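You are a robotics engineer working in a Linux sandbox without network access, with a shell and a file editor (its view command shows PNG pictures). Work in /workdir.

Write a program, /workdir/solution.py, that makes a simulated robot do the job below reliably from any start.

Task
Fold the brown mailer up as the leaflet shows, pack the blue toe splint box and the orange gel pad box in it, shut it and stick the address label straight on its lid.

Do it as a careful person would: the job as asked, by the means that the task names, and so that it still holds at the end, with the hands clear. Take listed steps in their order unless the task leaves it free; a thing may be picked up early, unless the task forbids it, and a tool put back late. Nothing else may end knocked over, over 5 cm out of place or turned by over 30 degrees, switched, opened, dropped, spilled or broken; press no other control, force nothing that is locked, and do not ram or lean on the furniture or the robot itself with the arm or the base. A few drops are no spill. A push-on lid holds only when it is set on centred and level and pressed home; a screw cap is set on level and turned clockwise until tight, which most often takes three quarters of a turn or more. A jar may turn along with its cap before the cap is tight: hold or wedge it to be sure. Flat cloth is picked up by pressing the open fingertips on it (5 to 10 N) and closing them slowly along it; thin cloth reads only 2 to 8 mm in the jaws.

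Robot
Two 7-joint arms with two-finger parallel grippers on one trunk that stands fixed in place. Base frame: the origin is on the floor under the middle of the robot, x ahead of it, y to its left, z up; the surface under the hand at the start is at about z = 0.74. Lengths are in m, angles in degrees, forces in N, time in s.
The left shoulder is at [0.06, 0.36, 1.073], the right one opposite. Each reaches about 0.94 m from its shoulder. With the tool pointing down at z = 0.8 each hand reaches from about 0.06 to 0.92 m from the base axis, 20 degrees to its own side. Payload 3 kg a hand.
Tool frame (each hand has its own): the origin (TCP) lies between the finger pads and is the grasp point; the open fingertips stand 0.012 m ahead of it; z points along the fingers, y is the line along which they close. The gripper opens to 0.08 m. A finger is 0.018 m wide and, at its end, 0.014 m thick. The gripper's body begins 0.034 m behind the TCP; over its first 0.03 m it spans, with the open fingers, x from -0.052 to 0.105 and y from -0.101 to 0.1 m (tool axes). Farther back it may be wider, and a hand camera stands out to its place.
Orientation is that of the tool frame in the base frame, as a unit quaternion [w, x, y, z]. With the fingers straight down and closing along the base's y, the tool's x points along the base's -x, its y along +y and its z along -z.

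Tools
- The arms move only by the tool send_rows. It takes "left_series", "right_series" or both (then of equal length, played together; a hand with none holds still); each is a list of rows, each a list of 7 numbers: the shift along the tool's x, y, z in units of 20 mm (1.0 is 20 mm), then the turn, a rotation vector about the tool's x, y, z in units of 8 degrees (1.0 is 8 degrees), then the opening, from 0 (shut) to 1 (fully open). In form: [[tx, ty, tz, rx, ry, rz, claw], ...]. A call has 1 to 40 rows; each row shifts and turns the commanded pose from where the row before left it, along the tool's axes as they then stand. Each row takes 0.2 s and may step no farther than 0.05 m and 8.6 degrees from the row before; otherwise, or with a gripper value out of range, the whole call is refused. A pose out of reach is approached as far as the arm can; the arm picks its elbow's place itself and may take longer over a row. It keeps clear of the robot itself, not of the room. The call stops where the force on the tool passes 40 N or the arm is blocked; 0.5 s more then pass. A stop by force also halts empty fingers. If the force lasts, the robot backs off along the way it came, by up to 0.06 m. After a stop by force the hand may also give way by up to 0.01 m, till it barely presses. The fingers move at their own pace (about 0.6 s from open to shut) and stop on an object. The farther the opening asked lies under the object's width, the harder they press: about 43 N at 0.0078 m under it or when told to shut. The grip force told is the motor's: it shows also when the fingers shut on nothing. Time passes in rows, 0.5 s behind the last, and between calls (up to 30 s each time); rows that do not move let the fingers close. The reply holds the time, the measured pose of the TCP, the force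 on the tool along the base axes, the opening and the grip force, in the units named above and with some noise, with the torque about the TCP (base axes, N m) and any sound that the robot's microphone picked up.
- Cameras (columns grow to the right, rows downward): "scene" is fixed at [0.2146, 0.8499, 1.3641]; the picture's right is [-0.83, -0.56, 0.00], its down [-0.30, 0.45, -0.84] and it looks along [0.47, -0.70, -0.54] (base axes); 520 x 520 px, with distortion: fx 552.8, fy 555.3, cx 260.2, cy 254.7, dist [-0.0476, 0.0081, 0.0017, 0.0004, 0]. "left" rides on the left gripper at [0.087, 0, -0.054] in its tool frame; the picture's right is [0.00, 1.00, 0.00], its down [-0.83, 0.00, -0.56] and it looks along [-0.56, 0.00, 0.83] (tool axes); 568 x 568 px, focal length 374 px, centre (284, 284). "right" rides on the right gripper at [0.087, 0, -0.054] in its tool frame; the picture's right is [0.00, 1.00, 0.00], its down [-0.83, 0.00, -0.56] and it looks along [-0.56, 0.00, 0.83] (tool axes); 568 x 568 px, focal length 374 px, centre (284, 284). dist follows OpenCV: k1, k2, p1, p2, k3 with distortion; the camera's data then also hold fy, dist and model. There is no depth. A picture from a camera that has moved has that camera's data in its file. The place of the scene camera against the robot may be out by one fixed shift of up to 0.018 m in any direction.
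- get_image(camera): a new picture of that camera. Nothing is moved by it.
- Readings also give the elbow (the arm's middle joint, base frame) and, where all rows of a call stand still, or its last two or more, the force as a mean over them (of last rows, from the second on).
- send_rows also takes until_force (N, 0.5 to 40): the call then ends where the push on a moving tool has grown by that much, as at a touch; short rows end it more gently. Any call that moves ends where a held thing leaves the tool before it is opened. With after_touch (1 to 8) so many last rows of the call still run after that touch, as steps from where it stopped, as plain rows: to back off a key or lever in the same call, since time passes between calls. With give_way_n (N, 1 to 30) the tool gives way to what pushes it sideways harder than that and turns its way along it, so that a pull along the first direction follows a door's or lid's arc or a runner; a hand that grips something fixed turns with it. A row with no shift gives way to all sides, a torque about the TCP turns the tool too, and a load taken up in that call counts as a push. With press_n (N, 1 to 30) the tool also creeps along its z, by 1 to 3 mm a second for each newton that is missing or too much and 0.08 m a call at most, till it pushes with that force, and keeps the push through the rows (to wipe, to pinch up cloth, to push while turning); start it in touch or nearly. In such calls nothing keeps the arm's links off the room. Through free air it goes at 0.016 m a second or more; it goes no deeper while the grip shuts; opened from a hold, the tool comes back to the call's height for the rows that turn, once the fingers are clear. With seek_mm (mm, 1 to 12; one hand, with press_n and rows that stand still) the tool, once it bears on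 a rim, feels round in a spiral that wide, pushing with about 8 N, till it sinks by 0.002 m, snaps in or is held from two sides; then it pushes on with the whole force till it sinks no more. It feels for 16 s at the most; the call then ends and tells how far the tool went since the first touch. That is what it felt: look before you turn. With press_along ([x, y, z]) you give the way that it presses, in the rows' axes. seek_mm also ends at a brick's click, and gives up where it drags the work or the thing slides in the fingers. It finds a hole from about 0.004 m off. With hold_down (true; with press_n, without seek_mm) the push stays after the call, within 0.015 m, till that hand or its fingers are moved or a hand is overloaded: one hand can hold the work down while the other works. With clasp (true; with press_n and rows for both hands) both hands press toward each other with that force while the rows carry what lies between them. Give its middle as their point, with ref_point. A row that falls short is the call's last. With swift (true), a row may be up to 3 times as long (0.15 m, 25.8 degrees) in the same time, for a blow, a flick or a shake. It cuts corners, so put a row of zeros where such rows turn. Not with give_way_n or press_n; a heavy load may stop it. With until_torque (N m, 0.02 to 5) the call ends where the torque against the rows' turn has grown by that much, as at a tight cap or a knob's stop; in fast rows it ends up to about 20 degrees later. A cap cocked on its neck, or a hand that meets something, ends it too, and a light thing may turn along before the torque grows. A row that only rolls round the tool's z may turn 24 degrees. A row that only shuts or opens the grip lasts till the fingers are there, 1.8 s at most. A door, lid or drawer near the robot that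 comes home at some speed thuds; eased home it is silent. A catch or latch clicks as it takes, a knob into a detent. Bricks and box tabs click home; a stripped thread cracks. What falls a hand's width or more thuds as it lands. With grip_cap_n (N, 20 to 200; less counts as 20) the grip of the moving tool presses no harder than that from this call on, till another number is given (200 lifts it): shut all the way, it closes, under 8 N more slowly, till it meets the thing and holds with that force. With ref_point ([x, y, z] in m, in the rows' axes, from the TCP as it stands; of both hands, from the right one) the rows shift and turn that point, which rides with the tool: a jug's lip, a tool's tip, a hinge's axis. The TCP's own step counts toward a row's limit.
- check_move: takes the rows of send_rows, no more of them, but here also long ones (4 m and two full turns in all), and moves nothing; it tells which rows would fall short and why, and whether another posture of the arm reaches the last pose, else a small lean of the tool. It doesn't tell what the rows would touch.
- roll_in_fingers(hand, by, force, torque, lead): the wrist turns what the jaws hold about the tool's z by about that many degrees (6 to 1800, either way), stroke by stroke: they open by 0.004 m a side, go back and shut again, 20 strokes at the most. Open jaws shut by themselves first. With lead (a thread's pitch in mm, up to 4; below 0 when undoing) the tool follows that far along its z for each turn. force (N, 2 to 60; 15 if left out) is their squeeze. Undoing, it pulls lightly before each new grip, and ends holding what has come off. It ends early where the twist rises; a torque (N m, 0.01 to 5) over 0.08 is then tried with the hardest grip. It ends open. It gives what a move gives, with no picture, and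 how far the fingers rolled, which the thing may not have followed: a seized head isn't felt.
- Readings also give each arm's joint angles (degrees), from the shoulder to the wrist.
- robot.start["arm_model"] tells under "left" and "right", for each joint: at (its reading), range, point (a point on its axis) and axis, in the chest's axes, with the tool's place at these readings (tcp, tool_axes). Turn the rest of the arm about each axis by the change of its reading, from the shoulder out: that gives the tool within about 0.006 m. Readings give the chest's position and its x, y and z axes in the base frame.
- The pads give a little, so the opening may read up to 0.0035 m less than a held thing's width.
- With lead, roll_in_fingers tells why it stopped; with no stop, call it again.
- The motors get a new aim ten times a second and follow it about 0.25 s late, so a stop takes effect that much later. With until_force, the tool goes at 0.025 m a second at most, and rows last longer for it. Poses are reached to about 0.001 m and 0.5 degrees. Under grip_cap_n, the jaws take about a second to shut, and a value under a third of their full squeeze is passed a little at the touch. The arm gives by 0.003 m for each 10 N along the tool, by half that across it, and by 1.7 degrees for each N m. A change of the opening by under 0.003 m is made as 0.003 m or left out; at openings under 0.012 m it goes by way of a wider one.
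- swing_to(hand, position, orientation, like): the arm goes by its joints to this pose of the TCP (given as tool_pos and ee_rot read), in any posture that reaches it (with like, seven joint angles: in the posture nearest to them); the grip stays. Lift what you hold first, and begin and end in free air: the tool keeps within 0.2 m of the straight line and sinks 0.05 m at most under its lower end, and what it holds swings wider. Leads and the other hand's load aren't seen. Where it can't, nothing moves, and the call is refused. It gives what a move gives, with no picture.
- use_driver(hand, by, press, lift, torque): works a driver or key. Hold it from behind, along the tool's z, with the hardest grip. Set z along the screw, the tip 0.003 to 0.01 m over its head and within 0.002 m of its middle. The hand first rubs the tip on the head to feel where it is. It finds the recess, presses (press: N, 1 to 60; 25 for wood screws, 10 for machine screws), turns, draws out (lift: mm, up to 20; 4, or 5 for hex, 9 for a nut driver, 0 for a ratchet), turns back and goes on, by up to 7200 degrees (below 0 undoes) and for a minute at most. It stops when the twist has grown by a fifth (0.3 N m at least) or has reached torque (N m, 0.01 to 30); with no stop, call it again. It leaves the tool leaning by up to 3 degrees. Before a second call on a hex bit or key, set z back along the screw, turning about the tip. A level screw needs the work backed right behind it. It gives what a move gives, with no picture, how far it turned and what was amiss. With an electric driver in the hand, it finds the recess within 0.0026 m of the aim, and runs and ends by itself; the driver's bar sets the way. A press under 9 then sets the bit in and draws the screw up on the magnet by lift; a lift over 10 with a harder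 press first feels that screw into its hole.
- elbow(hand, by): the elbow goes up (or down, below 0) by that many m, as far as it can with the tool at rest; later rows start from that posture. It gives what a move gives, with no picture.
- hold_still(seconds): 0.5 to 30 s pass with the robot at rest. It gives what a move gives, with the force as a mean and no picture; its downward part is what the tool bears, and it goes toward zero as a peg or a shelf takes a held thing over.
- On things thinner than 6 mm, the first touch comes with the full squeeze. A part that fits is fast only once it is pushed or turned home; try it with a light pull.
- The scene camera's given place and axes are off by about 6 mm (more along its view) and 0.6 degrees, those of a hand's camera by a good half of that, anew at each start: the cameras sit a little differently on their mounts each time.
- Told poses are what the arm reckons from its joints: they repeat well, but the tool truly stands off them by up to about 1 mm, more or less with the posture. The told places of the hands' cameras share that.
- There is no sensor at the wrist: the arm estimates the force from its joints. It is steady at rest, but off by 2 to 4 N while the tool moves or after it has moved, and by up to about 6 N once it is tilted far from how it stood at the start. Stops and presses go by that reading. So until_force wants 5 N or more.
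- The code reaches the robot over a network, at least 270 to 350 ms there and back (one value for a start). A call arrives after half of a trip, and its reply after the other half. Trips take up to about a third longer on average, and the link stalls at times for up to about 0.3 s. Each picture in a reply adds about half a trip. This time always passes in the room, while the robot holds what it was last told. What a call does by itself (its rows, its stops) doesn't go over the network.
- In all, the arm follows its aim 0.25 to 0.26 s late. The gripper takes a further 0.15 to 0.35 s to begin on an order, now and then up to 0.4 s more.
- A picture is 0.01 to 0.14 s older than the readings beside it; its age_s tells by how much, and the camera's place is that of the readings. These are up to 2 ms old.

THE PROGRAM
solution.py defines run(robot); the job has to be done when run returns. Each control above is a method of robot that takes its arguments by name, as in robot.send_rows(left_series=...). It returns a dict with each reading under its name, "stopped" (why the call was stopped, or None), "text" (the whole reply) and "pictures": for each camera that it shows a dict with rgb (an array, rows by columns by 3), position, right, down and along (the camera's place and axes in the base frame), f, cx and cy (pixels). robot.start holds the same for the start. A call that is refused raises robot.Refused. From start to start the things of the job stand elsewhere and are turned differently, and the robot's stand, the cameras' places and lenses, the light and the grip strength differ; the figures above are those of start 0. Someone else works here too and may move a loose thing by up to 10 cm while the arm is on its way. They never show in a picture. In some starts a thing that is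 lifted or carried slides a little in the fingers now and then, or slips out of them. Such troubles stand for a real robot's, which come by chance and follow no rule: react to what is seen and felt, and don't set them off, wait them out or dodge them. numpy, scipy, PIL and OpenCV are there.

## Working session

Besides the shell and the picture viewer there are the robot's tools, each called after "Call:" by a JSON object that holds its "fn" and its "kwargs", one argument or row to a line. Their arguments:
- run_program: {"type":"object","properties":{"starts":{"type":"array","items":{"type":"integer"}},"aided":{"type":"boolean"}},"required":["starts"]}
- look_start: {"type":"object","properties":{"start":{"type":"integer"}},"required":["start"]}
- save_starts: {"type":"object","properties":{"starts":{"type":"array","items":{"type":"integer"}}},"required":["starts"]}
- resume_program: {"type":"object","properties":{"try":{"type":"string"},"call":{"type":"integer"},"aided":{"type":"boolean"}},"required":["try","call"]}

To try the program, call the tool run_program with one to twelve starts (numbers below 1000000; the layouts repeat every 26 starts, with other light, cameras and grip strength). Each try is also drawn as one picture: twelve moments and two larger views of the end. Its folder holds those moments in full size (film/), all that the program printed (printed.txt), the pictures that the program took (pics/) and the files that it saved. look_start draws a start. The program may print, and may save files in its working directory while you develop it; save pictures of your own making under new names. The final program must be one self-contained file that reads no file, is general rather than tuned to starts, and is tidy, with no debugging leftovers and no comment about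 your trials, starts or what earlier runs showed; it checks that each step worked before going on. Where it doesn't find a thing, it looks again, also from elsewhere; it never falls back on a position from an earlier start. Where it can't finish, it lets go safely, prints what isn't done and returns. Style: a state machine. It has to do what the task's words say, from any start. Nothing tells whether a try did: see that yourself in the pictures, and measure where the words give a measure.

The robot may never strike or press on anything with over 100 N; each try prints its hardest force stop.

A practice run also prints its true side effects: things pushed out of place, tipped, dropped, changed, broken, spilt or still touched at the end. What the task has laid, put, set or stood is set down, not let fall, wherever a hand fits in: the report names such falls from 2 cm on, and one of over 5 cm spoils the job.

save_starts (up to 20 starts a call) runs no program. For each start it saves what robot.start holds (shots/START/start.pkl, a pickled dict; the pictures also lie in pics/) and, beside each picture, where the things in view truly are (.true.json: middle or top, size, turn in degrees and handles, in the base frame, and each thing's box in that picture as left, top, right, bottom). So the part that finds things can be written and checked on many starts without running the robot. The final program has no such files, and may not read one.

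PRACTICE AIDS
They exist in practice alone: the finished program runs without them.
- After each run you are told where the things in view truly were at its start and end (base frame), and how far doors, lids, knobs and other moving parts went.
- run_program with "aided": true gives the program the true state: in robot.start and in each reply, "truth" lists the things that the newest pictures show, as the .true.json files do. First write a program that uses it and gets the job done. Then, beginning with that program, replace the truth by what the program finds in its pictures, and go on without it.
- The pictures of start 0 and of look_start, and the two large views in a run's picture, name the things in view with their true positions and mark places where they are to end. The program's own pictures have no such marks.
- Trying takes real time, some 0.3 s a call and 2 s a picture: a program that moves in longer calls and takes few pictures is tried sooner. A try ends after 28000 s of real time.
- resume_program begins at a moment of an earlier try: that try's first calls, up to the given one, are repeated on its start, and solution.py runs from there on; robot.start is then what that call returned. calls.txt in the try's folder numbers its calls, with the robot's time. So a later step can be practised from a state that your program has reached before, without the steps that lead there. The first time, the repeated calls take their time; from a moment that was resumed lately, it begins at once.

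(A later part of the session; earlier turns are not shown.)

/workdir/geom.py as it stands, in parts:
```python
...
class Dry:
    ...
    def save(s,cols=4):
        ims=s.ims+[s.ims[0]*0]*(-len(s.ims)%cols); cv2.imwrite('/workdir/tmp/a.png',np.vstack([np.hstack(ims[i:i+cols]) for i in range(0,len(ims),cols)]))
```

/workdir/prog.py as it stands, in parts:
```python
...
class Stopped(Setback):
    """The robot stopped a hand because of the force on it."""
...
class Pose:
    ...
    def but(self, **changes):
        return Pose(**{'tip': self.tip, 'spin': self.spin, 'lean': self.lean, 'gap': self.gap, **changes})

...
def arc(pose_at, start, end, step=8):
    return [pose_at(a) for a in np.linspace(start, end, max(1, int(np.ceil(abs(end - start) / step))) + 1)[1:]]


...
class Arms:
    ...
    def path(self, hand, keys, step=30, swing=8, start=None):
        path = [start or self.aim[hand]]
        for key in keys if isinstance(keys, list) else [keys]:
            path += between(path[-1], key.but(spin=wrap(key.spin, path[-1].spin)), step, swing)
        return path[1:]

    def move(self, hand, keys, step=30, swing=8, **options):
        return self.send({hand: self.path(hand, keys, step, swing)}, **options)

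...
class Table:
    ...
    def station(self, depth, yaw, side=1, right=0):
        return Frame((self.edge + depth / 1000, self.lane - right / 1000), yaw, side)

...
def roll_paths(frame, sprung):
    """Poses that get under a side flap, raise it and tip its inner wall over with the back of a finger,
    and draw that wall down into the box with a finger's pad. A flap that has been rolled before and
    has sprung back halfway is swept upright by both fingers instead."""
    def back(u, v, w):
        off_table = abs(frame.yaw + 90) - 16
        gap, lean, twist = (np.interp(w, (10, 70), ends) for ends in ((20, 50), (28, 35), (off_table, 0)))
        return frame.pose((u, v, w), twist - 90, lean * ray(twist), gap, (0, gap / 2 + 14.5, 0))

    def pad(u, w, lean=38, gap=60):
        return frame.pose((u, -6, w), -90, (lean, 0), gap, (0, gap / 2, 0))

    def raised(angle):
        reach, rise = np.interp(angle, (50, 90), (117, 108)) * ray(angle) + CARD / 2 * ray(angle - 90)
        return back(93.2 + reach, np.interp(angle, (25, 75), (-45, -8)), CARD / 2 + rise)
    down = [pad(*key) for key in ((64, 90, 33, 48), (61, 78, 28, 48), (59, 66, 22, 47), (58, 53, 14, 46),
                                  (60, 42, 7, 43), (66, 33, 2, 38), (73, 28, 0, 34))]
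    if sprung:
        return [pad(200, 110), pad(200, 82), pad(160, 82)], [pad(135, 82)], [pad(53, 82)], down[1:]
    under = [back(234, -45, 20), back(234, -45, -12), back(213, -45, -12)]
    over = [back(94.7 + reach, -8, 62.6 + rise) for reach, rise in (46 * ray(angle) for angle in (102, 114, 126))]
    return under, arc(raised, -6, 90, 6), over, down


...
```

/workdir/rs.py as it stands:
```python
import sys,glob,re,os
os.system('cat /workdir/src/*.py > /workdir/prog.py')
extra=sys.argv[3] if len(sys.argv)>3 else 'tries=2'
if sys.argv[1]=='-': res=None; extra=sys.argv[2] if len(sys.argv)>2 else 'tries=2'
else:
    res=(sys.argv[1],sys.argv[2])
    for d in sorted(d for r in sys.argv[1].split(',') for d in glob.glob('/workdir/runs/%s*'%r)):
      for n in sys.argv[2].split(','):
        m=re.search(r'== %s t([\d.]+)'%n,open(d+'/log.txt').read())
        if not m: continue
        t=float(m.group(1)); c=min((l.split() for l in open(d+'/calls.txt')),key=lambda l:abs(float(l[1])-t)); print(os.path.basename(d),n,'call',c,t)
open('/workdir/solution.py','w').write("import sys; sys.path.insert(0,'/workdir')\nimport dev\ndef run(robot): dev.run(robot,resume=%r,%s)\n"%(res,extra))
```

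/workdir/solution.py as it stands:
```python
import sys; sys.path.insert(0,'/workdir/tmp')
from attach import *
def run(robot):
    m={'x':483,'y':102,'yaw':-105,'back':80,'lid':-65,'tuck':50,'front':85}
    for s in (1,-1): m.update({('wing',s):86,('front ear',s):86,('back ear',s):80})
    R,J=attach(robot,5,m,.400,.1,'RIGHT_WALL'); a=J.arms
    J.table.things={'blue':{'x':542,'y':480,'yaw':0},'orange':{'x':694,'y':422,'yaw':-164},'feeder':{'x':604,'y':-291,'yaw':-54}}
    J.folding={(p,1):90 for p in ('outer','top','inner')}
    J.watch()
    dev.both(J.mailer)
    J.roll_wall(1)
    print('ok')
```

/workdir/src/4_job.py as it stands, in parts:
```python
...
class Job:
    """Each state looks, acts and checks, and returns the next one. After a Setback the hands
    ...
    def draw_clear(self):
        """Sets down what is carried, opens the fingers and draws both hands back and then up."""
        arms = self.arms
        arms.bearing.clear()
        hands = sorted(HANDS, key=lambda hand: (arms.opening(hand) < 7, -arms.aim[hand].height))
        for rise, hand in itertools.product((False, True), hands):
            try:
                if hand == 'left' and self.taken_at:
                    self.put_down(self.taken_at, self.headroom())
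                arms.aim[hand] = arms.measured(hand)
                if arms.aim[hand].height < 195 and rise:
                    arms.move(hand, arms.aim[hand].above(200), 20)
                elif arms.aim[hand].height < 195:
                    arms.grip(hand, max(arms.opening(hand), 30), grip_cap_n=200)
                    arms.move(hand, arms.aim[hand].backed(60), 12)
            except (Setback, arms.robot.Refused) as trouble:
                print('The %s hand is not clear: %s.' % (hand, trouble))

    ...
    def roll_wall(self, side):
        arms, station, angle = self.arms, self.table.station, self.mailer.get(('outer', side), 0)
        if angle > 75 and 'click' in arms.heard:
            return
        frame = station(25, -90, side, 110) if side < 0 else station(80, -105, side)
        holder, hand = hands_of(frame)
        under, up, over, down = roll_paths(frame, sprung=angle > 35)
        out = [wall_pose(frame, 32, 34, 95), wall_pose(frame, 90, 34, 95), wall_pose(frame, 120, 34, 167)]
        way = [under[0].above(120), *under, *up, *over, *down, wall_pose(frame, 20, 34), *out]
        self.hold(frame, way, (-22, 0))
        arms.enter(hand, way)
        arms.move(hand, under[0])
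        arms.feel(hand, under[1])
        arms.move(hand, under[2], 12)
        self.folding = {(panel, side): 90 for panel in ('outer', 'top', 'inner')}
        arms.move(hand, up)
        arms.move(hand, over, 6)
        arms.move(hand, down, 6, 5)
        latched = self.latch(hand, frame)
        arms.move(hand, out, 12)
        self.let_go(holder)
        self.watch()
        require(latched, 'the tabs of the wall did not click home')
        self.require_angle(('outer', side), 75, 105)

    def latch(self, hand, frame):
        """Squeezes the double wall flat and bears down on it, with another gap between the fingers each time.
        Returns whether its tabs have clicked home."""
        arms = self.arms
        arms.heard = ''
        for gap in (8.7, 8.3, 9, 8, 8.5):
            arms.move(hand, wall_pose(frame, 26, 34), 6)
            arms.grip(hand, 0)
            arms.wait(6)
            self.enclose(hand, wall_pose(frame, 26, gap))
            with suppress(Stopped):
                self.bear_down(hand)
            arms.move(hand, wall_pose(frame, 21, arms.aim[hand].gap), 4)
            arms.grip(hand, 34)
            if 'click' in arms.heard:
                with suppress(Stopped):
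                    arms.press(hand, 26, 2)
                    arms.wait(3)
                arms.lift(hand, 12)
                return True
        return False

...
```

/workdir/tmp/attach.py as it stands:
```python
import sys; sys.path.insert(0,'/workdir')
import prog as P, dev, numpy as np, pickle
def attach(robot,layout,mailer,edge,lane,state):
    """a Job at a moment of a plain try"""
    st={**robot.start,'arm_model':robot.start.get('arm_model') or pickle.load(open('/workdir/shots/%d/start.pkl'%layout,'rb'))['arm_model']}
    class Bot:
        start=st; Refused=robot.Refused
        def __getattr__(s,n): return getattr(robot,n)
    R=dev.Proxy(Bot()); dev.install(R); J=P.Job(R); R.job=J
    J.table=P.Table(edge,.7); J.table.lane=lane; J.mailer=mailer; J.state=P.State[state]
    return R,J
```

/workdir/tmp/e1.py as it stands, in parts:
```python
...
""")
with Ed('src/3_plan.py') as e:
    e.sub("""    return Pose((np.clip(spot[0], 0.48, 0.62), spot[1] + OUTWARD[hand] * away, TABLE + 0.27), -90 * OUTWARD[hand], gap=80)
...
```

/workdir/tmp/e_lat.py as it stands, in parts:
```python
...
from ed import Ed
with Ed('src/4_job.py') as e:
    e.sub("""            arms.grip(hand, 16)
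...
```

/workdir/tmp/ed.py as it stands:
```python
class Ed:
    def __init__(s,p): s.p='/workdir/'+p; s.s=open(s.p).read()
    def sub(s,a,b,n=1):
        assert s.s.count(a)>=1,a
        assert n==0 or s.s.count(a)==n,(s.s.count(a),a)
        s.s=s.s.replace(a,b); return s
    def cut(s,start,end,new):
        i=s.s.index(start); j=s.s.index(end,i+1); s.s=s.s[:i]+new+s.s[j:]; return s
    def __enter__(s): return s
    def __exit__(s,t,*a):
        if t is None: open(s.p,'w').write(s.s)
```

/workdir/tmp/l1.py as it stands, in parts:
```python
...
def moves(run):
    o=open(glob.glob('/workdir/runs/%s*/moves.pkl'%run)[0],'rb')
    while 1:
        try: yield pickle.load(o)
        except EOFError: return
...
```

Call:
{"fn": "resume_program", "kwargs": {
  "try": "101_start20285",
  "call": 280,
  "aided": true
}}

```text
start 20285: the program ran to its end; ended at 737 s after 43 calls; force stops 1, the hardest at 49 N; side effects: none; picture: runs/105_start20285/film.png
truly, at the start (base frame, m): brown mailer middle [0.534, 0.105, 0.741], turned -126.0 degrees; blue toe splint box middle [0.542, 0.38, 0.749], turned -178.0 degrees; brown mailer inside top [0.537, 0.103, 0.743], turned -126.0 degrees; orange gel pad box middle [0.688, 0.383, 0.748], turned -164.0 degrees; address label middle [0.567, -0.317, 0.815], turned -54.0 degrees; brown mailer left front ear middle [0.532, 0.248, 0.741], turned to -0.0 degrees (shut 90.0, open 0.0); brown mailer front wall middle [0.464, 0.156, 0.741], turned to 0.0 degrees (shut 90.0, open 0.0); brown mailer left outer wall middle [0.607, 0.206, 0.741], turned to -0.0 degrees (shut 90.0, open 0.0); brown mailer left wall top middle [0.626, 0.233, 0.741], turned to 0.0 degrees (shut 90.0, open 0.0); brown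 mailer left inner wall middle [0.646, 0.26, 0.741], turned to 0.0 degrees (shut 90.0, open 0.0); brown mailer right lid wing middle [0.613, -0.081, 0.741], turned to 0.0 degrees (shut 90.0, open 0.0); brown mailer right back ear middle [0.536, -0.038, 0.741], turned to 0.0 degrees (shut 90.0, open 0.0); label feeder middle [0.602, -0.292, 0.777], turned -54.0 degrees; brown mailer lid middle [0.674, 0.004, 0.741], turned to -0.0 degrees (shut 90.0, open 0.0); brown mailer tuck flap middle [0.74, -0.044, 0.741], turned to -0.0 degrees (shut 90.0, open 0.0); brown mailer right front ear middle [0.397, 0.062, 0.741], turned to -0.0 degrees (shut 90.0, open 0.0)
truly, at the end (base frame, m): brown mailer middle [0.479, 0.101, 0.741], turned -105.0 degrees; blue toe splint box middle [0.535, 0.48, 0.749], turned -178.0 degrees; brown mailer inside top [0.483, 0.1, 0.743], turned -105.0 degrees; orange gel pad box middle [0.694, 0.422, 0.748], turned -164.0 degrees; address label middle [0.567, -0.317, 0.815], turned -54.0 degrees; brown mailer right lid wing middle [0.555, -0.006, 0.845], turned to 86.8 degrees (shut 90.0, open 0.0); brown mailer left lid wing middle [0.599, 0.155, 0.845], turned to 86.4 degrees (shut 90.0, open 0.0); brown mailer tuck flap middle [0.641, 0.058, 0.871], turned to 50.7 degrees (shut 90.0, open 0.0); brown mailer right wall top middle [0.456, 0.014, 0.803], turned to 88.2 degrees (shut 90.0, open 0.0); brown mailer left back ear middle [0.537, 0.185, 0.772], turned to 76.1 degrees (shut 90.0, open 0.0); brown mailer left front ear middle [0.473, 0.197, 0.771], turned to 86.4 degrees (shut 90.0, open 0.0); brown mailer left inner wall middle [0.529, 0.286, 0.742], turned to -0.0 degrees (shut 90.0, open 0.0); brown mailer left wall top middle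 [0.52, 0.253, 0.742], turned to 0.1 degrees (shut 90.0, open 0.0); brown mailer right back ear middle [0.488, 0.005, 0.772], turned to 89.5 degrees (shut 90.0, open 0.0); brown mailer lid middle [0.585, 0.073, 0.824], turned to -64.9 degrees (shut 90.0, open 0.0); brown mailer left outer wall middle [0.512, 0.221, 0.742], turned to 0.2 degrees (shut 90.0, open 0.0)
truly, parts that move: brown mailer left front ear turns from 90 (shut) to 0 (open) degrees: -0 at the start, -0 to 86.4 on the way, 86.4 at the end; brown mailer front wall turns from 90 (shut) to 0 (open) degrees: 0 at the start, 0 to 89.9 on the way, 89.9 at the end; brown mailer left outer wall turns from 90 (shut) to 0 (open) degrees: -0 at the start, -0 to 0.3 on the way, 0.2 at the end; brown mailer left wall top turns from 90 (shut) to 0 (open) degrees: 0 at the start, 0 to 0.1 on the way, 0.1 at the end; brown mailer left inner wall turns from 90 (shut) to 0 (open) degrees: 0 at the start, 0 to 0 on the way, -0 at the end; brown mailer right lid wing turns from 90 (shut) to 0 (open) degrees: 0 at the start, 0 to 86.9 on the way, 86.8 at the end; brown mailer right back ear turns from 90 (shut) to 0 (open) degrees: 0 at the start, 0 to 90.1 on the way, 89.5 at the end; brown mailer lid turns from 90 (shut) to 0 (open) degrees: -0 at the start, -64.9 to -0 on the way, -64.9 at the end
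ok
```

```bash
cd /workdir && cut -c1-220 runs/105_start20285/trace.txt
```

```text
 656.6  L2 (-210 -8 270) F(0 -1 -1) g79.8 J7,-9,-1,137,0,52,-84 R2 (215 106 270) F(0 -1 0) g80.0 J45,-2,-19,128,-0,53,-64 tuck=51 Rbear=81 Rwing=87 Rtop=37 Rinner=69 Lfear=86 Lbear=76 Lwing=86 M(481 102 -105 t0)
 658.2  R0 (212 107 270) F(0 -0 1) g80.0
##   658 track l1,r2 q0.75 0.5s (480 103 -104.9) e(-1.1 0.6 0.1) tuck 42/51 Router 52/- Rtop 35/37 Rinner 90/69
## {'x': np.float64(479.93377473556313), 'y': np.float64(102.64423564421621), 'yaw': np.float64(-104.85497930671997), 'back': np.float64(82.35183969243505), 'lid': np.float64(-64.28292892896552), 'tuck': np.float64(42.06
 661.3  R0 (212 106 270) F(1 0 -0) g80.0
 664.1  L0 (-77 -61 171) F(-2 0 0) g79.8 J-27,-9,45,151,44,43,-122 front=78 back=82 lid=-65
 665.9  L4 (-77 -61 74) F(-2 0 -0) g34.0 J-25,13,43,151,36,22,-121 Rfear=84
##   666 track r3 q0.93 0.2s (486 103 -104.5) e(5.2 0.9 0.5) Lwing 77/86 Rinner 87/69
 668.3  L4 (-60 -57 32) F(-2 -2 -0) g34.0
 670.1  L3 (-60 -57 32) F(-2 -2 -0) g2.8 front=90 Rfear=86 M(479 104 -105 t1)
 671.3  L2 (-58 -56 32) F(-1 -1 0) g2.8 M(480 101 -105 t1)
 675.0  R0 (224 -6 120) F(0 -2 1) g80.0 J46,2,-13,153,102,25,-48 Router=51
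 676.6  R1 (224 -6 92) F(1 -3 1) g60.0
 678.6  R6 (223 -6 63) F(0 -2 1) g60.0 J39,13,-6,149,113,28,-61
 680.2  R4 (182 -6 63) F(1 -2 -0) g60.0
 681.2  R1 (158 -7 63) F(1 -3 -1) g60.0
 684.9  R14 (77 -7 63) F(3 -2 0) g60.0 J45,25,1,129,113,19,-48 back=80 Rfear=89 Rbear=87 Router=81
 688.1  R12 (90 -6 27) F(-2 -1 1) g36.2 J73,34,-26,126,32,28,36 back=84 Rbear=89 Router=89 Rtop=45 Rinner=116 M(480 101 -105 t0)
 689.7  R1 (89 -2 26) F(-1 -1 2) g33.4 Rtop=48 Rinner=114 M(480 101 -105 t1)
 691.1  R1 (89 -2 25) F(-1 1 0) g8.8 Rtop=57 Rinner=122
 697.9 wait Rtop=59 Rinner=120
 699.4  R1 (89 -3 26) F(-2 0 0) g16.2 Rtop=56 Rinner=117 M(480 100 -105 t1)
 701.2  R4 (90 -3 25) F(-2 -0 1) g9.6 Rtop=58 Rinner=120 M(479 100 -105 t1)
 702.4  R2 (89 -3 22) F(0 0 4) g9.6 M(480 101 -105 t0)
 703.6  R1 (89 -2 21) F(0 -0 7) g9.2 Rtop=61 Rinner=118
 704.6  R1 (89 -2 20) F(3 -3 14) g9.6 Rtop=65 Rinner=114
 705.6  R1 (89 -2 19) F(4 -1 19) g10.4 Rtop=77 Rinner=103
 706.6  R1 (89 -2 19) F(5 -3 23) g10.6 back=86 Rtop=81 Rinner=98 M(480 101 -105 t1)
##   707 TEXT heard: click, click
 708.3  R4 (90 -2 20) F(-0 -1 -2) g9.6 back=88 M(479 100 -105 t0)
 709.7  R1 (90 -2 20) F(1 -1 -0) g33.6 M(479 101 -105 t0)
 711.5  R5 (88 -2 18) F(3 -5 18) g33.6 Rtop=86 Rinner=95 M(480 101 -105 t0)
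 712.8  R2 (88 -2 18) F(5 -6 24) g33.6 Rtop=89 Rinner=91
 716.6 wait R0 (88 -2 17) F(4 -5 23) g33.6
 717.8  R2 (90 -3 19) F(0 -0 -0) g33.6 M(479 101 -105 t0)
 721.5  R14 (166 -1 121) F(-0 -1 0) g33.6 J81,12,-40,141,15,31,43 M(480 101 -105 t0)
 723.9  R4 (167 -1 183) F(-1 -1 0) g80.0 J83,1,-44,140,1,39,53 M(479 101 -105 t0)
 727.7  R0 (212 107 270) F(-1 -1 -0) g80.0 J34,-1,-9,128,0,54,-64
 729.1  L1 (-60 -57 32) F(-1 -0 -0) g33.8
 731.5  L8 (-79 -57 161) F(1 -1 -1) g33.8 J-18,-7,42,152,8,34,-87
 733.4  L2 (-78 -57 171) F(1 -0 -1) g80.0 R2 (212 107 270) F(-1 -0 0) g80.0
 735.6  L0 (-213 -7 271) F(2 -2 -1) g80.0 J6,-10,0,137,-0,52,-84
##   736 track l4,r5 q0.78 0.4s (478 102 -105.5) e(-1.4 1.4 -0.5) Lfear 76/86 Router 89/90? Rtop 97/88 Rinner 90/91?
```

```bash
cd /workdir && cat > tmp/e_lat2.py <<'E'
import sys; sys.path.insert(0,'/workdir/tmp')
from ed import Ed
with Ed('src/4_job.py') as e:
    e.sub("""            return
        frame = station(25, -90, side, 110)""","""            return
        arms.heard = ''
        frame = station(25, -90, side, 110)""")
    e.sub("""        arms = self.arms
        arms.heard = ''
        for gap in""","""        arms = self.arms
        for gap in""")
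E
python3 tmp/e_lat2.py; cat > tmp/nolatch.py <<'E'
latch=P.Job.latch; seen=set()
def latch2(self,hand,frame):
    if hand not in seen:
        seen.add(hand); raise P.Stopped('forced for the test')
    return latch(self,hand,frame)
P.Job.latch=latch2
E
ls runs | grep -E '^(100|09[0-9])' | tr '\n' ' '; python3 rs.py 100_start9 RIGHT_WALL "tries=4,until='PACK_BLUE',setup='nolatch'"; cat solution.py
```

```text
090_start52 090_start56 090_start59 090_start61 091_start13 091_start14 091_start15 091_start16 091_start17 091_start18 091_start19 091_start20 091_start21 091_start22 091_start23 091_start24 092_start13 092_start14 093_start1001 093_start10028 093_start11031 093_start2004 093_start25 093_start3007 093_start4010 093_start5013 093_start6016 093_start7019 093_start8022 093_start9025 095_start16 095_start5013 096_start16 096_start21 096_start8 096_start9 097_start5013 098_start5013 099_start5013 100_start4 100_start9 100_start9 RIGHT_WALL call ['231', '581.0', 's', 'swing_to'] 581.0
import sys; sys.path.insert(0,'/workdir')
import dev
def run(robot): dev.run(robot,resume=('100_start9', 'RIGHT_WALL'),tries=4,until='PACK_BLUE',setup='nolatch')
```

Call:
{"fn": "resume_program", "kwargs": {
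  "try": "100_start9",
  "call": 231,
  "aided": true
}}

```text
start 9: the program ran to its end; ended at 777 s after 105 calls; force stops 3, the hardest at 43 N; side effects: none; picture: runs/106_start9/film.png
truly, at the start (base frame, m): brown mailer middle [0.536, 0.162, 0.741], turned -81.0 degrees; blue toe splint box middle [0.604, 0.457, 0.749], turned 46.0 degrees; brown mailer inside top [0.54, 0.163, 0.743], turned -81.0 degrees; orange gel pad box middle [0.804, 0.395, 0.748], turned 15.0 degrees; address label middle [0.719, -0.194, 0.815], turned -58.0 degrees; brown mailer left inner wall middle [0.507, 0.351, 0.741], turned to 0.0 degrees (shut 90.0, open 0.0); brown mailer left wall top middle [0.512, 0.318, 0.741], turned to 0.0 degrees (shut 90.0, open 0.0); brown mailer left outer wall middle [0.517, 0.285, 0.741], turned to -0.0 degrees (shut 90.0, open 0.0); brown mailer left back ear middle [0.603, 0.289, 0.741], turned to 0.0 degrees (shut 90.0, open 0.0); brown mailer left front ear middle [0.434, 0.263, 0.741], turned to -0.0 degrees (shut 90.0, open 0.0); brown mailer right inner wall middle [0.565, -0.027, 0.741], turned to 0.0 degrees (shut 90.0, open 0.0); brown mailer right wall top middle [0.56, 0.006, 0.741], turned to 0.0 degrees (shut 90.0, open 0.0); brown mailer right outer wall middle [0.555, 0.04, 0.741], turned to -0.0 degrees (shut 90.0, open 0.0); brown mailer right back ear middle [0.638, 0.062, 0.741], turned to 0.0 degrees (shut 90.0, open 0.0); brown mailer left lid wing middle [0.691, 0.292, 0.741], turned to 0.0 degrees (shut 90.0, open 0.0); label feeder middle [0.755, -0.172, 0.777], turned -58.0 degrees
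truly, at the end (base frame, m): brown mailer middle [0.48, 0.099, 0.741], turned -105.0 degrees; blue toe splint box middle [0.616, 0.46, 0.749], turned 180.0 degrees; brown mailer inside top [0.483, 0.098, 0.743], turned -105.0 degrees; orange gel pad box middle [0.804, 0.395, 0.748], turned 15.0 degrees; address label middle [0.719, -0.194, 0.815], turned -58.0 degrees; brown mailer right inner wall middle [0.449, -0.011, 0.816], turned to 63.6 degrees (shut 90.0, open 0.0); brown mailer right lid wing middle [0.57, -0.013, 0.837], turned to 86.7 degrees (shut 90.0, open 0.0); brown mailer right wall top middle [0.444, -0.03, 0.791], turned to 21.3 degrees (shut 90.0, open 0.0); brown mailer left front ear middle [0.467, 0.197, 0.775], turned to 86.5 degrees (shut 90.0, open 0.0); brown mailer right front ear middle [0.419, 0.02, 0.775], turned to 85.3 degrees (shut 90.0, open 0.0); brown mailer right back ear middle [0.491, -0.003, 0.775], turned to 77.4 degrees (shut 90.0, open 0.0); brown mailer right outer wall middle [0.45, -0.01, 0.765], turned to 49.8 degrees (shut 90.0, open 0.0); brown mailer front wall middle [0.419, 0.115, 0.771], turned to 78.4 degrees (shut 90.0, open 0.0); brown mailer left back ear middle [0.541, 0.18, 0.775], turned to 79.8 degrees (shut 90.0, open 0.0); brown mailer lid middle [0.597, 0.066, 0.815], turned to -64.6 degrees (shut 90.0, open 0.0); brown mailer left lid wing middle [0.614, 0.148, 0.837], turned to 86.6 degrees (shut 90.0, open 0.0)
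truly, parts that move: brown mailer left inner wall turns from 90 (shut) to 0 (open) degrees: 0 at the start, 0 to 0 on the way, -0 at the end; brown mailer left wall top turns from 90 (shut) to 0 (open) degrees: 0 at the start, 0 to 0 on the way, 0 at the end; brown mailer left outer wall turns from 90 (shut) to 0 (open) degrees: -0 at the start, -0.4 to 0.8 on the way, 0.2 at the end; brown mailer left back ear turns from 90 (shut) to 0 (open) degrees: 0 at the start, -71.8 to 140.7 on the way, 79.8 at the end; brown mailer left front ear turns from 90 (shut) to 0 (open) degrees: -0 at the start, -0 to 151.2 on the way, 86.5 at the end; brown mailer right inner wall turns from 90 (shut) to 0 (open) degrees: 0 at the start, 0 to 97.8 on the way, 63.6 at the end; brown mailer right wall top turns from 90 (shut) to 0 (open) degrees: 0 at the start, 0 to 60.4 on the way, 21.3 at the end; brown mailer right outer wall turns from 90 (shut) to 0 (open) degrees: -0 at the start, -0 to 90.4 on the way, 49.8 at the end
Could not roll the right wall in: forced for the test.
Could not roll the right wall in: a hand was stopped by force.
Could not roll the right wall in: a hand was stopped by force.
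Could not roll the right wall in: a hand was stopped by force.
Not done: roll the right wall in; roll the left wall in; pack the toe splint box; pack the gel pad box; shut the lid; lay the label on the lid; press the label down.
```

```bash
cd /workdir && cut -c1-230 runs/106_start9/trace.txt | head -75; ls runs/106_start9 runs/106_start9/pics | head -60
```

```text
## resumed 581.0 581.0
## == RIGHT_WALL t581.0 real 0 
 582.1  L0 (-214 -5 270) F(0 0 2) g80.1 J2,-9,1,137,0,52,-88 front=78 back=80 lid=-64 tuck=50 Rfear=85 Rbear=76 Rwing=87 Lfear=87 Lbear=80 Lwing=87 M(483 132 -104 t0)
 583.4  R0 (213 104 270) F(-0 -1 0) g80.1 J20,2,8,124,-0,54,-61
 586.1  L0 (-76 -61 169) F(0 -0 3) g80.1 J-28,-9,42,151,42,44,-124
 587.9  L4 (-77 -61 73) F(-1 2 2) g33.9 J-26,12,41,152,37,24,-125
##   588 track r1 q0.98 0.2s (485 132 -104.5) e(2.2 -0.3 -0.5)
 590.3  L4 (-60 -57 32) F(0 1 2) g33.9
 592.2  L3 (-60 -57 32) F(1 0 2) g2.9 front=90 M(484 133 -104 t1)
 593.9  L4 (-29 -51 32) F(-0 1 3) g2.9 M(481 101 -105 t1)
 597.4  R0 (258 -46 120) F(-0 -1 0) g80.1 J42,-4,-2,160,93,16,-35 M(481 101 -105 t0)
 599.1  R4 (257 -46 7) F(-0 -2 -0) g25.1 J44,20,-7,149,124,24,-70
 601.8  R7 (255 -45 -23) F(1 -1 2) g19.1
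 603.1  R2 (235 -46 -23) F(4 -1 1) g18.7 M(481 102 -105 t0)
 607.2  R16 (127 -9 87) F(1 -1 0) g49.1 J44,17,-1,137,106,18,-43 back=77 Rfear=89 Rbear=88 Router=84 Rtop=7 Rinner=6 M(482 101 -105 t0)
 609.2  R6 (100 -8 78) F(1 -1 2) g49.3 Rbear=91 Router=90 Rtop=22 Rinner=14
 613.1  R15 (88 -6 30) F(-3 -2 4) g34.1 J73,34,-27,125,33,28,36 back=79 Rbear=89 Router=89 Rtop=60 Rinner=95 M(481 100 -105 t0)
## 613 PRINT Could not roll the right wall in: forced for the test.
 614.2  R1 (88 -6 29) F(-2 -2 2) g34.1 Rtop=59 Rinner=98
 616.1  R5 (89 -6 88) F(-0 -1 0) g33.7 Rfear=86 Rbear=78 Router=49 Rtop=34 Rinner=51 M(481 101 -105 t0)
 617.5  L1 (-60 -57 32) F(-0 -1 2) g29.7 front=78
 619.6  L6 (-83 -57 88) F(1 -0 4) g29.7
 621.7  R6 (90 -6 201) F(-0 -1 0) g33.7 J83,11,-40,127,10,46,52
 623.8  L6 (-83 -56 200) F(0 -0 2) g29.7 J-25,-12,41,149,42,49,-120
## == RIGHT_WALL1 t623.8 real 99 
 625.6  L2 (-83 -57 200) F(0 -0 2) g79.6 R2 (90 -6 201) F(-0 -1 0) g79.9
 627.9  L0 (-213 -7 270) F(-0 1 2) g79.6 J6,-9,0,137,0,53,-84
 631.7  R0 (213 107 270) F(-0 -1 -0) g79.9 J43,-1,-18,128,-0,54,-64
##   632 track l2,r3 q1.00 0.4s (483 101 -105.3) e(1.8 -0.5 -0.3) Router 49/49 Rtop 29/34 Rinner 57/51
 634.7  R0 (212 108 270) F(0 -1 0) g79.9
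 637.5  L0 (-76 -61 168) F(-0 1 3) g79.6 J-25,-7,43,150,42,42,-121
 639.1  L4 (-77 -60 74) F(0 1 3) g34.3 J-22,14,41,150,36,22,-121
##   639 track r4 q0.97 0.2s (484 100 -105.4) e(2.6 -1.0 -0.4)
 641.6  L4 (-61 -55 33) F(1 1 2) g34.3
 643.5  L3 (-61 -56 32) F(0 0 2) g2.9 front=89 M(483 102 -105 t1)
 644.7  L2 (-60 -57 32) F(-0 -1 3) g2.9
 648.5  R0 (224 -6 120) F(-0 -1 -1) g79.9 J44,2,-12,153,101,26,-48
 650.1  R1 (223 -6 92) F(-0 -2 -1) g59.8
 652.2  R6 (223 -6 63) F(0 -1 -1) g59.8 J38,13,-6,148,113,28,-61
 653.8  R4 (183 -6 63) F(0 -0 -0) g59.8
 654.9  R1 (158 -5 63) F(0 -0 -0) g59.8
 658.5  R14 (76 -6 62) F(1 -0 0) g60.1 J44,25,1,128,113,18,-49 back=77 Rfear=89 Rbear=86 Router=80
 661.9  R12 (76 -6 48) F(1 -1 1) g34.5 J73,31,-26,126,33,26,36 back=79 Rbear=91 Router=90 Rinner=92 M(483 101 -105 t0)
##   662 TEXT stopped in row 12 (right hand): the force on the tool passed its limit at 43 N (the readings are from after the stop); the commanded pose is now the measured one
## 662 PRINT Could not roll the right wall in: a hand was stopped by force.
 665.0  R1 (77 -5 48) F(3 -0 0) g33.0 Rtop=38 Rinner=88 M(483 101 -104 t0)
 667.1  R6 (80 -6 108) F(-0 -1 -0) g35.6 Rfear=86 Rbear=78 Router=50 Rtop=27 Rinner=58 M(482 100 -105 t0)
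 668.6  L1 (-59 -56 31) F(0 1 3) g29.7 front=78
 670.5  L5 (-80 -57 86) F(0 1 2) g29.7
 672.5  R5 (80 -6 200) F(-0 -1 -1) g35.6 J82,10,-38,128,11,42,51
 674.5  L6 (-80 -57 201) F(-0 0 3) g29.7 J-24,-13,41,149,42,48,-119
## == RIGHT_WALL2 t674.5 real 202 
 676.6  L2 (-80 -57 200) F(-0 0 3) g79.6 R2 (80 -6 200) F(0 -1 -0) g80.1
 678.9  L0 (-212 -7 270) F(-0 -0 1) g79.6 J6,-9,1,137,0,52,-83
 682.6  R0 (213 107 270) F(-0 -0 1) g80.1 J50,-1,-24,128,-1,54,-64
##   683 track l5,r6 q1.00 0.4s (483 99 -104.9) e(1.3 -0.9 0.1) Router 50/50 Rtop 23/27 Rinner 63/58
 686.0  R0 (212 106 270) F(-0 -0 1) g80.1
 688.7  L0 (-77 -61 168) F(0 0 3) g79.6 J-26,-8,44,150,43,42,-120
 690.4  L4 (-76 -60 73) F(1 1 2) g33.7 J-23,14,43,151,37,21,-122
##   690 track r7 q0.98 0.2s (484 99 -104.7) e(2.1 -1.1 0.3)
 692.8  L4 (-59 -56 32) F(-1 1 4) g33.7
 694.7  L3 (-59 -56 33) F(-1 1 4) g2.9 front=89 M(484 100 -105 t0)
 695.9  L2 (-59 -57 33) F(-1 1 4) g2.9 M(483 101 -105 t0)
 699.7  R0 (224 -6 120) F(-1 -2 -1) g80.1 J51,2,-18,153,101,25,-48 M(483 102 -105 t0)
 701.3  R1 (223 -6 92) F(-0 -0 -1) g60.1 M(483 101 -105 t0)
 703.4  R6 (223 -5 64) F(-0 0 -1) g60.1 J50,14,-17,149,113,30,-60
 705.1  R4 (183 -6 63) F(0 -0 -0) g60.1
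 706.1  R1 (157 -6 63) F(1 -0 -1) g60.1
 709.8  R14 (77 -6 64) F(2 -1 1) g60.1 J55,25,-10,129,113,22,-46 back=77 Rfear=89 Rbear=87 Router=81
 713.2  R12 (76 -6 47) F(-0 -1 2) g50.4 J77,32,-30,126,39,27,31 Router=83 Rtop=32 Rinner=89 M(483 100 -105 t0)
##   713 TEXT stopped in row 12 (right hand): the force on the tool passed its limit at 42 N (the readings are from after the stop); the commanded pose is now the measured one
## 713 PRINT Could not roll the right wall in: a hand was stopped by force.
 716.4  R1 (76 -5 48) F(1 -1 1) g50.2 Rtop=35 Rinner=86
 718.5  R6 (79 -5 108) F(-1 -2 -1) g50.2 Rfear=86 Rbear=77 Router=50 Rtop=26 Rinner=61 M(482 100 -105 t0)
 720.0  L1 (-57 -56 32) F(-0 -0 3) g29.7 front=78
runs/106_start9:
calls.txt
film
film.png
log.txt
looks.pkl
moves.pkl
pics
printed.txt
snap
solution.py
trace.txt
views

runs/106_start9/pics:
279_right.json
279_right.png
301_left.json
301_left.png
302_right.json
302_right.png
306_right.json
306_right.png
317_scene.json
317_scene.png
318_left.json
318_left.png
319_right.json
319_right.png
329_left.json
329_left.png
330_right.json
330_right.png
334_right.json
334_right.png
346_scene.json
346_scene.png
347_left.json
347_left.png
348_right.json
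348_right.png
358_left.json
358_left.png
359_right.json
359_right.png
363_right.json
363_right.png
375_scene.json
375_scene.png
376_left.json
376_left.png
377_right.json
377_right.png
```

```bash
cd /workdir/runs/106_start9/pics && python3 -c "
from PIL import Image
ims=[Image.open(f).convert('RGB') for f in ('317_scene.png','318_left.png','319_right.png')]
ims[0]=ims[0].crop((170,150,430,410)).resize((568,568),Image.LANCZOS)
o=Image.new('RGB',(568*3,568))
for i,m in enumerate(ims): o.paste(m,(568*i,0))
o.save('/workdir/tmp/a.png')"; cd /workdir; python3 - <<'E'
import pickle
def load(f):
    with open(f,'rb') as o:
        while True:
            try: yield pickle.load(o)
            except EOFError: return
for n,kw,r in load('/workdir/runs/106_start9/moves.pkl'):
    if r.get('stopped'): print(r['text'][:1500]); print()
E
```

```text
time: 661.9
left_tool_pos: [0.4442, 0.1766, 0.7823]
left_ee_rot: [0.115, 0.777, 0.601, -0.148]
left_force: [0.9, 0.8, 3.4]
left_moment: [0.17, -0.01, 0.09]
left_opening: 0.0029
left_grasp_force: 40.3
left_joint angles: [-17.5, 23.6, 38.5, 148.8, 33.4, 12.9, -118.9]
left_elbow: [0.2529, 0.3671, 1.337]
right_tool_pos: [0.4559, 0.0273, 0.8]
right_ee_rot: [0.009, 0.128, 0.991, 0.026]
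right_force: [-1.7, -0.8, 0.7]
right_moment: [-0.21, -0.06, 0.11]
right_opening: 0.0345
right_grasp_force: 1.3
right_joint angles: [72.7, 30.9, -25.8, 126.1, 32.6, 26.0, 35.6]
right_elbow: [0.162, -0.155, 1.306]
right joints allow a turn about the tool's z of: [10.0, -310.0]
chest position: [0.0001, 0.0002, 1.0732]
chest axes: [[1.0, 0.0, 0.0], [0.0, 1.0, -0.0001], [0.0, 0.0001, 1.0]]
stops so far: 1, the hardest at 43 N
stopped in row 12 (right hand): the force on the tool passed its limit at 43 N (the readings are from after the stop); the commanded pose is now the measured one

time: 713.2
left_tool_pos: [0.4443, 0.1748, 0.7828]
left_ee_rot: [0.119, 0.779, 0.598, -0.149]
left_force: [0.4, 0.7, 2.3]
left_moment: [0.1, 0.05, 0.05]
left_opening: 0.0029
left_grasp_force: 40.2
left_joint angles: [-18.4, 23.9, 39.3, 148.7, 33.6, 12.8, -119.6]
left_elbow: [0.253, 0.369, 1.336]
right_tool_pos: [0.4564, 0.0275, 0.7993]
right_ee_rot: [0.007, 0.129, 0.991, 0.032]
right_force: [-1.4, 0.5, 1.6]
right_moment: [-0.06, -0.12, -0.03]
right_opening: 0.0504
right_grasp_force: 0.8
right_joint angles: [77.2, 32.4, -30.1, 125.6, 38.7, 27.3, 31.4]
right_elbow: [0.151, -0.145, 1.3008]
right joints allow a turn about the tool's z of: [0.0, -310.0]
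chest position: [0.0001, 0.0001, 1.0732]
chest axes: [[1.0, 0.0, 0.0001], [0.0, 1.0, -0.0001], [-0.0001, 0.0001, 1.0]]
stops so far: 2, the hardest at 43 N
stopped in row 12 (right hand): the force on the tool passed its limit at 42 N (the readings are from after the stop); the commanded pose is now the measured one

time: 765.0
left_tool_pos: [0.4426, 0.1753, 0.7824]
left_ee_rot: [0.115, 0.779, 0.598, -0.151]
left_force: [0.8, 0.8, 2.5]
left_moment: [-0.05, 0.07, 0.16]
left_opening: 0.0029
left_grasp_force: 40.4
left_joint angles: [-22.4, 25.0, 42.1, 149.4, 26.5, 12.2, -114.3]
left_elbow: [0.2558, 0.3809, 1.3331]
right_tool_pos: [0.4566, 0.0259, 0.7993]
right_ee_rot: [0.006, 0.128, 0.991, 0.025]
right_force: [-0.5, 0.5, 0.7]
right_moment: [-0.07, 0.08, 0.09]
right_opening: 0.0504
right_grasp_force: 0.2
right_joint angles: [72.9, 31.2, -26.2, 125.8, 33.0, 26.7, 35.3]
right_elbow: [0.162, -0.1539, 1.3047]
right joints allow a turn about the tool's z of: [20.0, -310.0]
chest position: [0.0003, 0.0001, 1.0732]
chest axes: [[1.0, 0.0, -0.0002], [0.0, 1.0, 0.0], [0.0002, 0.0, 1.0]]
stops so far: 3, the hardest at 43 N
stopped in row 12 (right hand): the force on the tool passed its limit at 40 N (the readings are from after the stop); the commanded pose is now the measured one
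```

View /workdir/tmp/a.png

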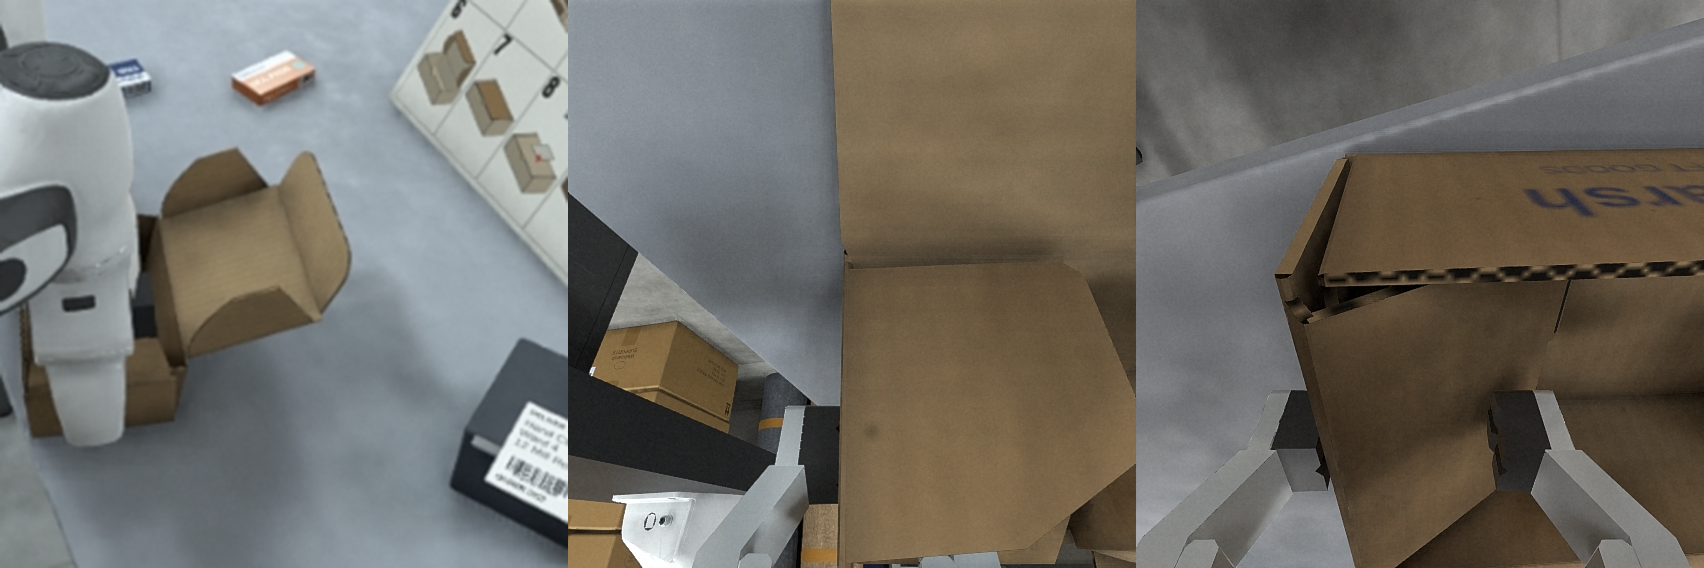

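```bash
cd /workdir && awk '$2>654 && $2<663' runs/106_start9/calls.txt; cat > solution.py <<'E'
import sys; sys.path.insert(0,'/workdir/tmp')
from attach import *
def run(robot):
    m={'x':483,'y':101,'yaw':-105,'back':80,'lid':-65,'tuck':50,'front':90}
    R,J=attach(robot,9,m,.401,.1,'RIGHT_WALL'); a=J.arms; dev.FINE[0]=.5
    a.aim['left']=a.aim['left'].but(gap=0); a.aim['right']=a.aim['right'].but(gap=60)
    fr=J.table.station(80,-105,1)
    under,up,over,down=P.roll_paths(fr,True)
    for p in a.path('right',down,4,4):
        try: a.move('right',p)
        except P.Setback as e: print(e); break
        R.get_image(camera='right')
E
grep -m1 edge runs/100_start9/log.txt
```

```text
269 654.9 s send_rows
270 658.5 s send_rows
271 661.9 s send_rows
272 662.3 s get_image
273 662.8 s get_image
== CLEAR t19.1 real 30 edge 0.402 left 0.696 lane 0.10
```

```bash
cd /workdir && sed -i 's/m,.401,.1/m,.402,.1/' solution.py
```

```text
(no output)
```

Call:
{"fn": "resume_program", "kwargs": {
  "try": "106_start9",
  "call": 270,
  "aided": true
}}

```text
start 9: the program ran to its end; ended at 689 s after 32 calls; force stops 0; side effects: parcel front is still touched; parcel right inner is still touched; picture: runs/107_start9/film.png
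truly, at the start (base frame, m): brown mailer middle [0.536, 0.162, 0.741], turned -81.0 degrees; blue toe splint box middle [0.604, 0.457, 0.749], turned 46.0 degrees; brown mailer inside top [0.54, 0.163, 0.743], turned -81.0 degrees; orange gel pad box middle [0.804, 0.395, 0.748], turned 15.0 degrees; address label middle [0.719, -0.194, 0.815], turned -58.0 degrees; brown mailer left inner wall middle [0.507, 0.351, 0.741], turned to 0.0 degrees (shut 90.0, open 0.0); brown mailer left wall top middle [0.512, 0.318, 0.741], turned to 0.0 degrees (shut 90.0, open 0.0); brown mailer left outer wall middle [0.517, 0.285, 0.741], turned to -0.0 degrees (shut 90.0, open 0.0); brown mailer left back ear middle [0.603, 0.289, 0.741], turned to 0.0 degrees (shut 90.0, open 0.0); brown mailer left front ear middle [0.434, 0.263, 0.741], turned to -0.0 degrees (shut 90.0, open 0.0); brown mailer right inner wall middle [0.565, -0.027, 0.741], turned to 0.0 degrees (shut 90.0, open 0.0); brown mailer right wall top middle [0.56, 0.006, 0.741], turned to 0.0 degrees (shut 90.0, open 0.0); brown mailer right outer wall middle [0.555, 0.04, 0.741], turned to -0.0 degrees (shut 90.0, open 0.0); brown mailer right back ear middle [0.638, 0.062, 0.741], turned to 0.0 degrees (shut 90.0, open 0.0); brown mailer left lid wing middle [0.691, 0.292, 0.741], turned to 0.0 degrees (shut 90.0, open 0.0); label feeder middle [0.755, -0.172, 0.777], turned -58.0 degrees
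truly, at the end (base frame, m): brown mailer middle [0.483, 0.101, 0.742], turned -105.0 degrees; blue toe splint box middle [0.616, 0.46, 0.749], turned 180.0 degrees; brown mailer inside top [0.486, 0.1, 0.744], turned -105.0 degrees; orange gel pad box middle [0.804, 0.395, 0.748], turned 15.0 degrees; address label middle [0.719, -0.194, 0.815], turned -58.0 degrees; brown mailer right outer wall middle [0.459, 0.011, 0.773], turned to 88.9 degrees (shut 90.0, open 0.0); brown mailer right inner wall middle [0.463, 0.025, 0.778], turned to 102.4 degrees (shut 90.0, open 0.0); brown mailer right wall top middle [0.46, 0.013, 0.805], turned to 59.2 degrees (shut 90.0, open 0.0); brown mailer right front ear middle [0.429, 0.023, 0.772], turned to 89.4 degrees (shut 90.0, open 0.0); brown mailer left front ear middle [0.476, 0.198, 0.772], turned to 86.6 degrees (shut 90.0, open 0.0); brown mailer right back ear middle [0.494, 0.005, 0.774], turned to 89.3 degrees (shut 90.0, open 0.0); brown mailer front wall middle [0.428, 0.116, 0.773], turned to 89.3 degrees (shut 90.0, open 0.0); brown mailer left outer wall middle [0.515, 0.221, 0.742], turned to 0.1 degrees (shut 90.0, open 0.0); brown mailer left back ear middle [0.542, 0.183, 0.774], turned to 79.8 degrees (shut 90.0, open 0.0); brown mailer back wall middle [0.542, 0.086, 0.772], turned to 81.9 degrees (shut 90.0, open 0.0); brown mailer left wall top middle [0.523, 0.254, 0.742], turned to -0.0 degrees (shut 90.0, open 0.0)
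truly, parts that move: brown mailer left inner wall turns from 90 (shut) to 0 (open) degrees: 0 at the start, 0 to 0 on the way, -0 at the end; brown mailer left wall top turns from 90 (shut) to 0 (open) degrees: 0 at the start, 0 to 0 on the way, -0 at the end; brown mailer left outer wall turns from 90 (shut) to 0 (open) degrees: -0 at the start, -0 to 0.3 on the way, 0.1 at the end; brown mailer left back ear turns from 90 (shut) to 0 (open) degrees: 0 at the start, 0 to 79.9 on the way, 79.8 at the end; brown mailer left front ear turns from 90 (shut) to 0 (open) degrees: -0 at the start, -0 to 86.7 on the way, 86.6 at the end; brown mailer right inner wall turns from 90 (shut) to 0 (open) degrees: 0 at the start, 0 to 102.7 on the way, 102.4 at the end; brown mailer right wall top turns from 90 (shut) to 0 (open) degrees: 0 at the start, 0 to 60.4 on the way, 59.2 at the end; brown mailer right outer wall turns from 90 (shut) to 0 (open) degrees: -0 at the start, -0 to 90.4 on the way, 88.9 at the end
```

```bash
cd /workdir && cut -c1-200 runs/107_start9/trace.txt
```

```text
 660.0  R1 (80 -7 64) F(-0 -1 -1) g56.1 J44,25,2,128,106,16,-42 front=89.1 back=77.2 Rfear=88.5 Rbear=86.1 Router=78.4 Rtop=36.0 Rinner=53.8 Lfear=86.6 Lbear=79.8 M(483 102 -105 t1)
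 662.2  R1 (82 -7 65) F(-0 -1 -1) g52.1
 664.4  R1 (83 -7 67) F(1 -1 -1) g48.2 J46,24,2,130,89,12,-24
 666.1  R1 (84 -7 64) F(1 -1 0) g48.2 Router=77.7 Rtop=38.2 Rinner=56.9
 667.7  R1 (83 -7 60) F(1 -1 0) g48.4 J49,25,0,130,77,10,-11 Rwing=86.8 Router=77.0 Rtop=41.2 Rinner=60.5
 669.3  R1 (83 -7 57) F(-0 -1 1) g48.2 Rbear=85.6 Rtop=43.7 Rinner=63.5
 670.9  R1 (83 -7 54) F(-1 -1 2) g48.2 J54,26,-5,131,64,12,3 Router=76.4 Rinner=67.7
 672.5  R1 (81 -7 53) F(-1 -2 4) g48.4 front=89.6 Rbear=90.0 Router=79.1 Rtop=38.5 Rinner=74.3 M(483 102 -105 t0)
 674.6  R1 (80 -7 51) F(-2 -3 6) g46.0 J60,27,-12,130,52,15,15 back=77.9 Rbear=91.1 Router=81.0 Rtop=30.5 Rinner=84.6
 676.2  R1 (80 -7 50) F(-3 -3 9) g46.0 Rbear=91.6 Router=82.2 Rtop=26.8 Rinner=90.0
 678.3  R1 (80 -7 48) F(-5 -2 11) g43.8 back=79.1 Rfear=89.0 Rbear=90.0 Router=83.5 Rtop=21.6 Rinner=99.1 M(483 101 -105 t0)
 680.1  R1 (81 -7 42) F(-4 -2 5) g43.3 J68,30,-21,128,40,22,28 back=80.5 Rbear=88.3 Router=85.1 Rtop=27.5 Rinner=101.7
 682.2  R1 (84 -7 36) F(-2 -1 1) g40.7 back=81.6 Rbear=88.9 Router=87.2 Rtop=41.0 Rinner=100.9 M(482 101 -105 t1)
 684.4  R1 (87 -7 33) F(-2 -0 1) g37.8 Router=88.1 Rtop=51.3 Rinner=99.5 M(483 101 -105 t1)
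 686.7  R1 (89 -7 30) F(-1 -1 1) g35.0 Router=88.7 Rtop=55.3 Rinner=101.9 M(482 101 -105 t1)
 688.3  R1 (91 -6 28) F(-2 -1 1) g35.0 Rtop=59.2 Rinner=102.7 M(483 101 -105 t1)
```

```bash
cd /workdir && cat > tmp/e_spr.py <<'E'
import sys; sys.path.insert(0,'/workdir/tmp')
from ed import Ed
with Ed('src/3_plan.py') as e:
    e.sub("""    down = [pad(*key) for key in ((64, 90, 33, 48), (61, 78, 28, 48), (59, 66, 22, 47), (58, 53, 14, 46),
                                  (60, 42, 7, 43), (66, 33, 2, 38), (73, 28, 0, 34))]
    if sprung:
        return [pad(200, 110), pad(200, 82), pad(160, 82)], [pad(135, 82)], [pad(53, 82)], down[1:]
""","""    if sprung:
        down = [pad(*key) for key in ((46, 68, 28, 56), (48, 53, 18, 50), (54, 41, 9, 43), (64, 32, 2, 37),
                                      (73, 28, 0, 34))]
        return [pad(200, 110), pad(200, 82), pad(160, 82)], [pad(135, 82)], [pad(48, 82)], down
""")
    e.sub("""    return under, arc(raised, -6, 90, 6), over, down
""","""    down = [pad(*key) for key in ((64, 90, 33, 48), (61, 78, 28, 48), (59, 66, 22, 47), (58, 53, 14, 46),
                                  (60, 42, 7, 43), (66, 33, 2, 38), (73, 28, 0, 34))]
    return under, arc(raised, -6, 90, 6), over, down
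""")
E
python3 tmp/e_spr.py; cat src/*.py > prog.py; cat > solution.py <<'E'
import sys; sys.path.insert(0,'/workdir/tmp')
from attach import *
def run(robot):
    m={'x':483,'y':101,'yaw':-105,'back':80,'lid':-65,'tuck':50,'front':90}
    R,J=attach(robot,9,m,.402,.1,'RIGHT_WALL'); a=J.arms; dev.FINE[0]=.5
    a.aim['left']=a.aim['left'].but(gap=0); a.aim['right']=a.aim['right'].but(gap=60)
    fr=J.table.station(80,-105,1)
    under,up,over,down=P.roll_paths(fr,True)
    a.move('right',over,6)
    for p in a.path('right',down,6,5):
        try: a.move('right',p)
        except P.Setback as e: print(e); break
E
```

```text
(no output)
```

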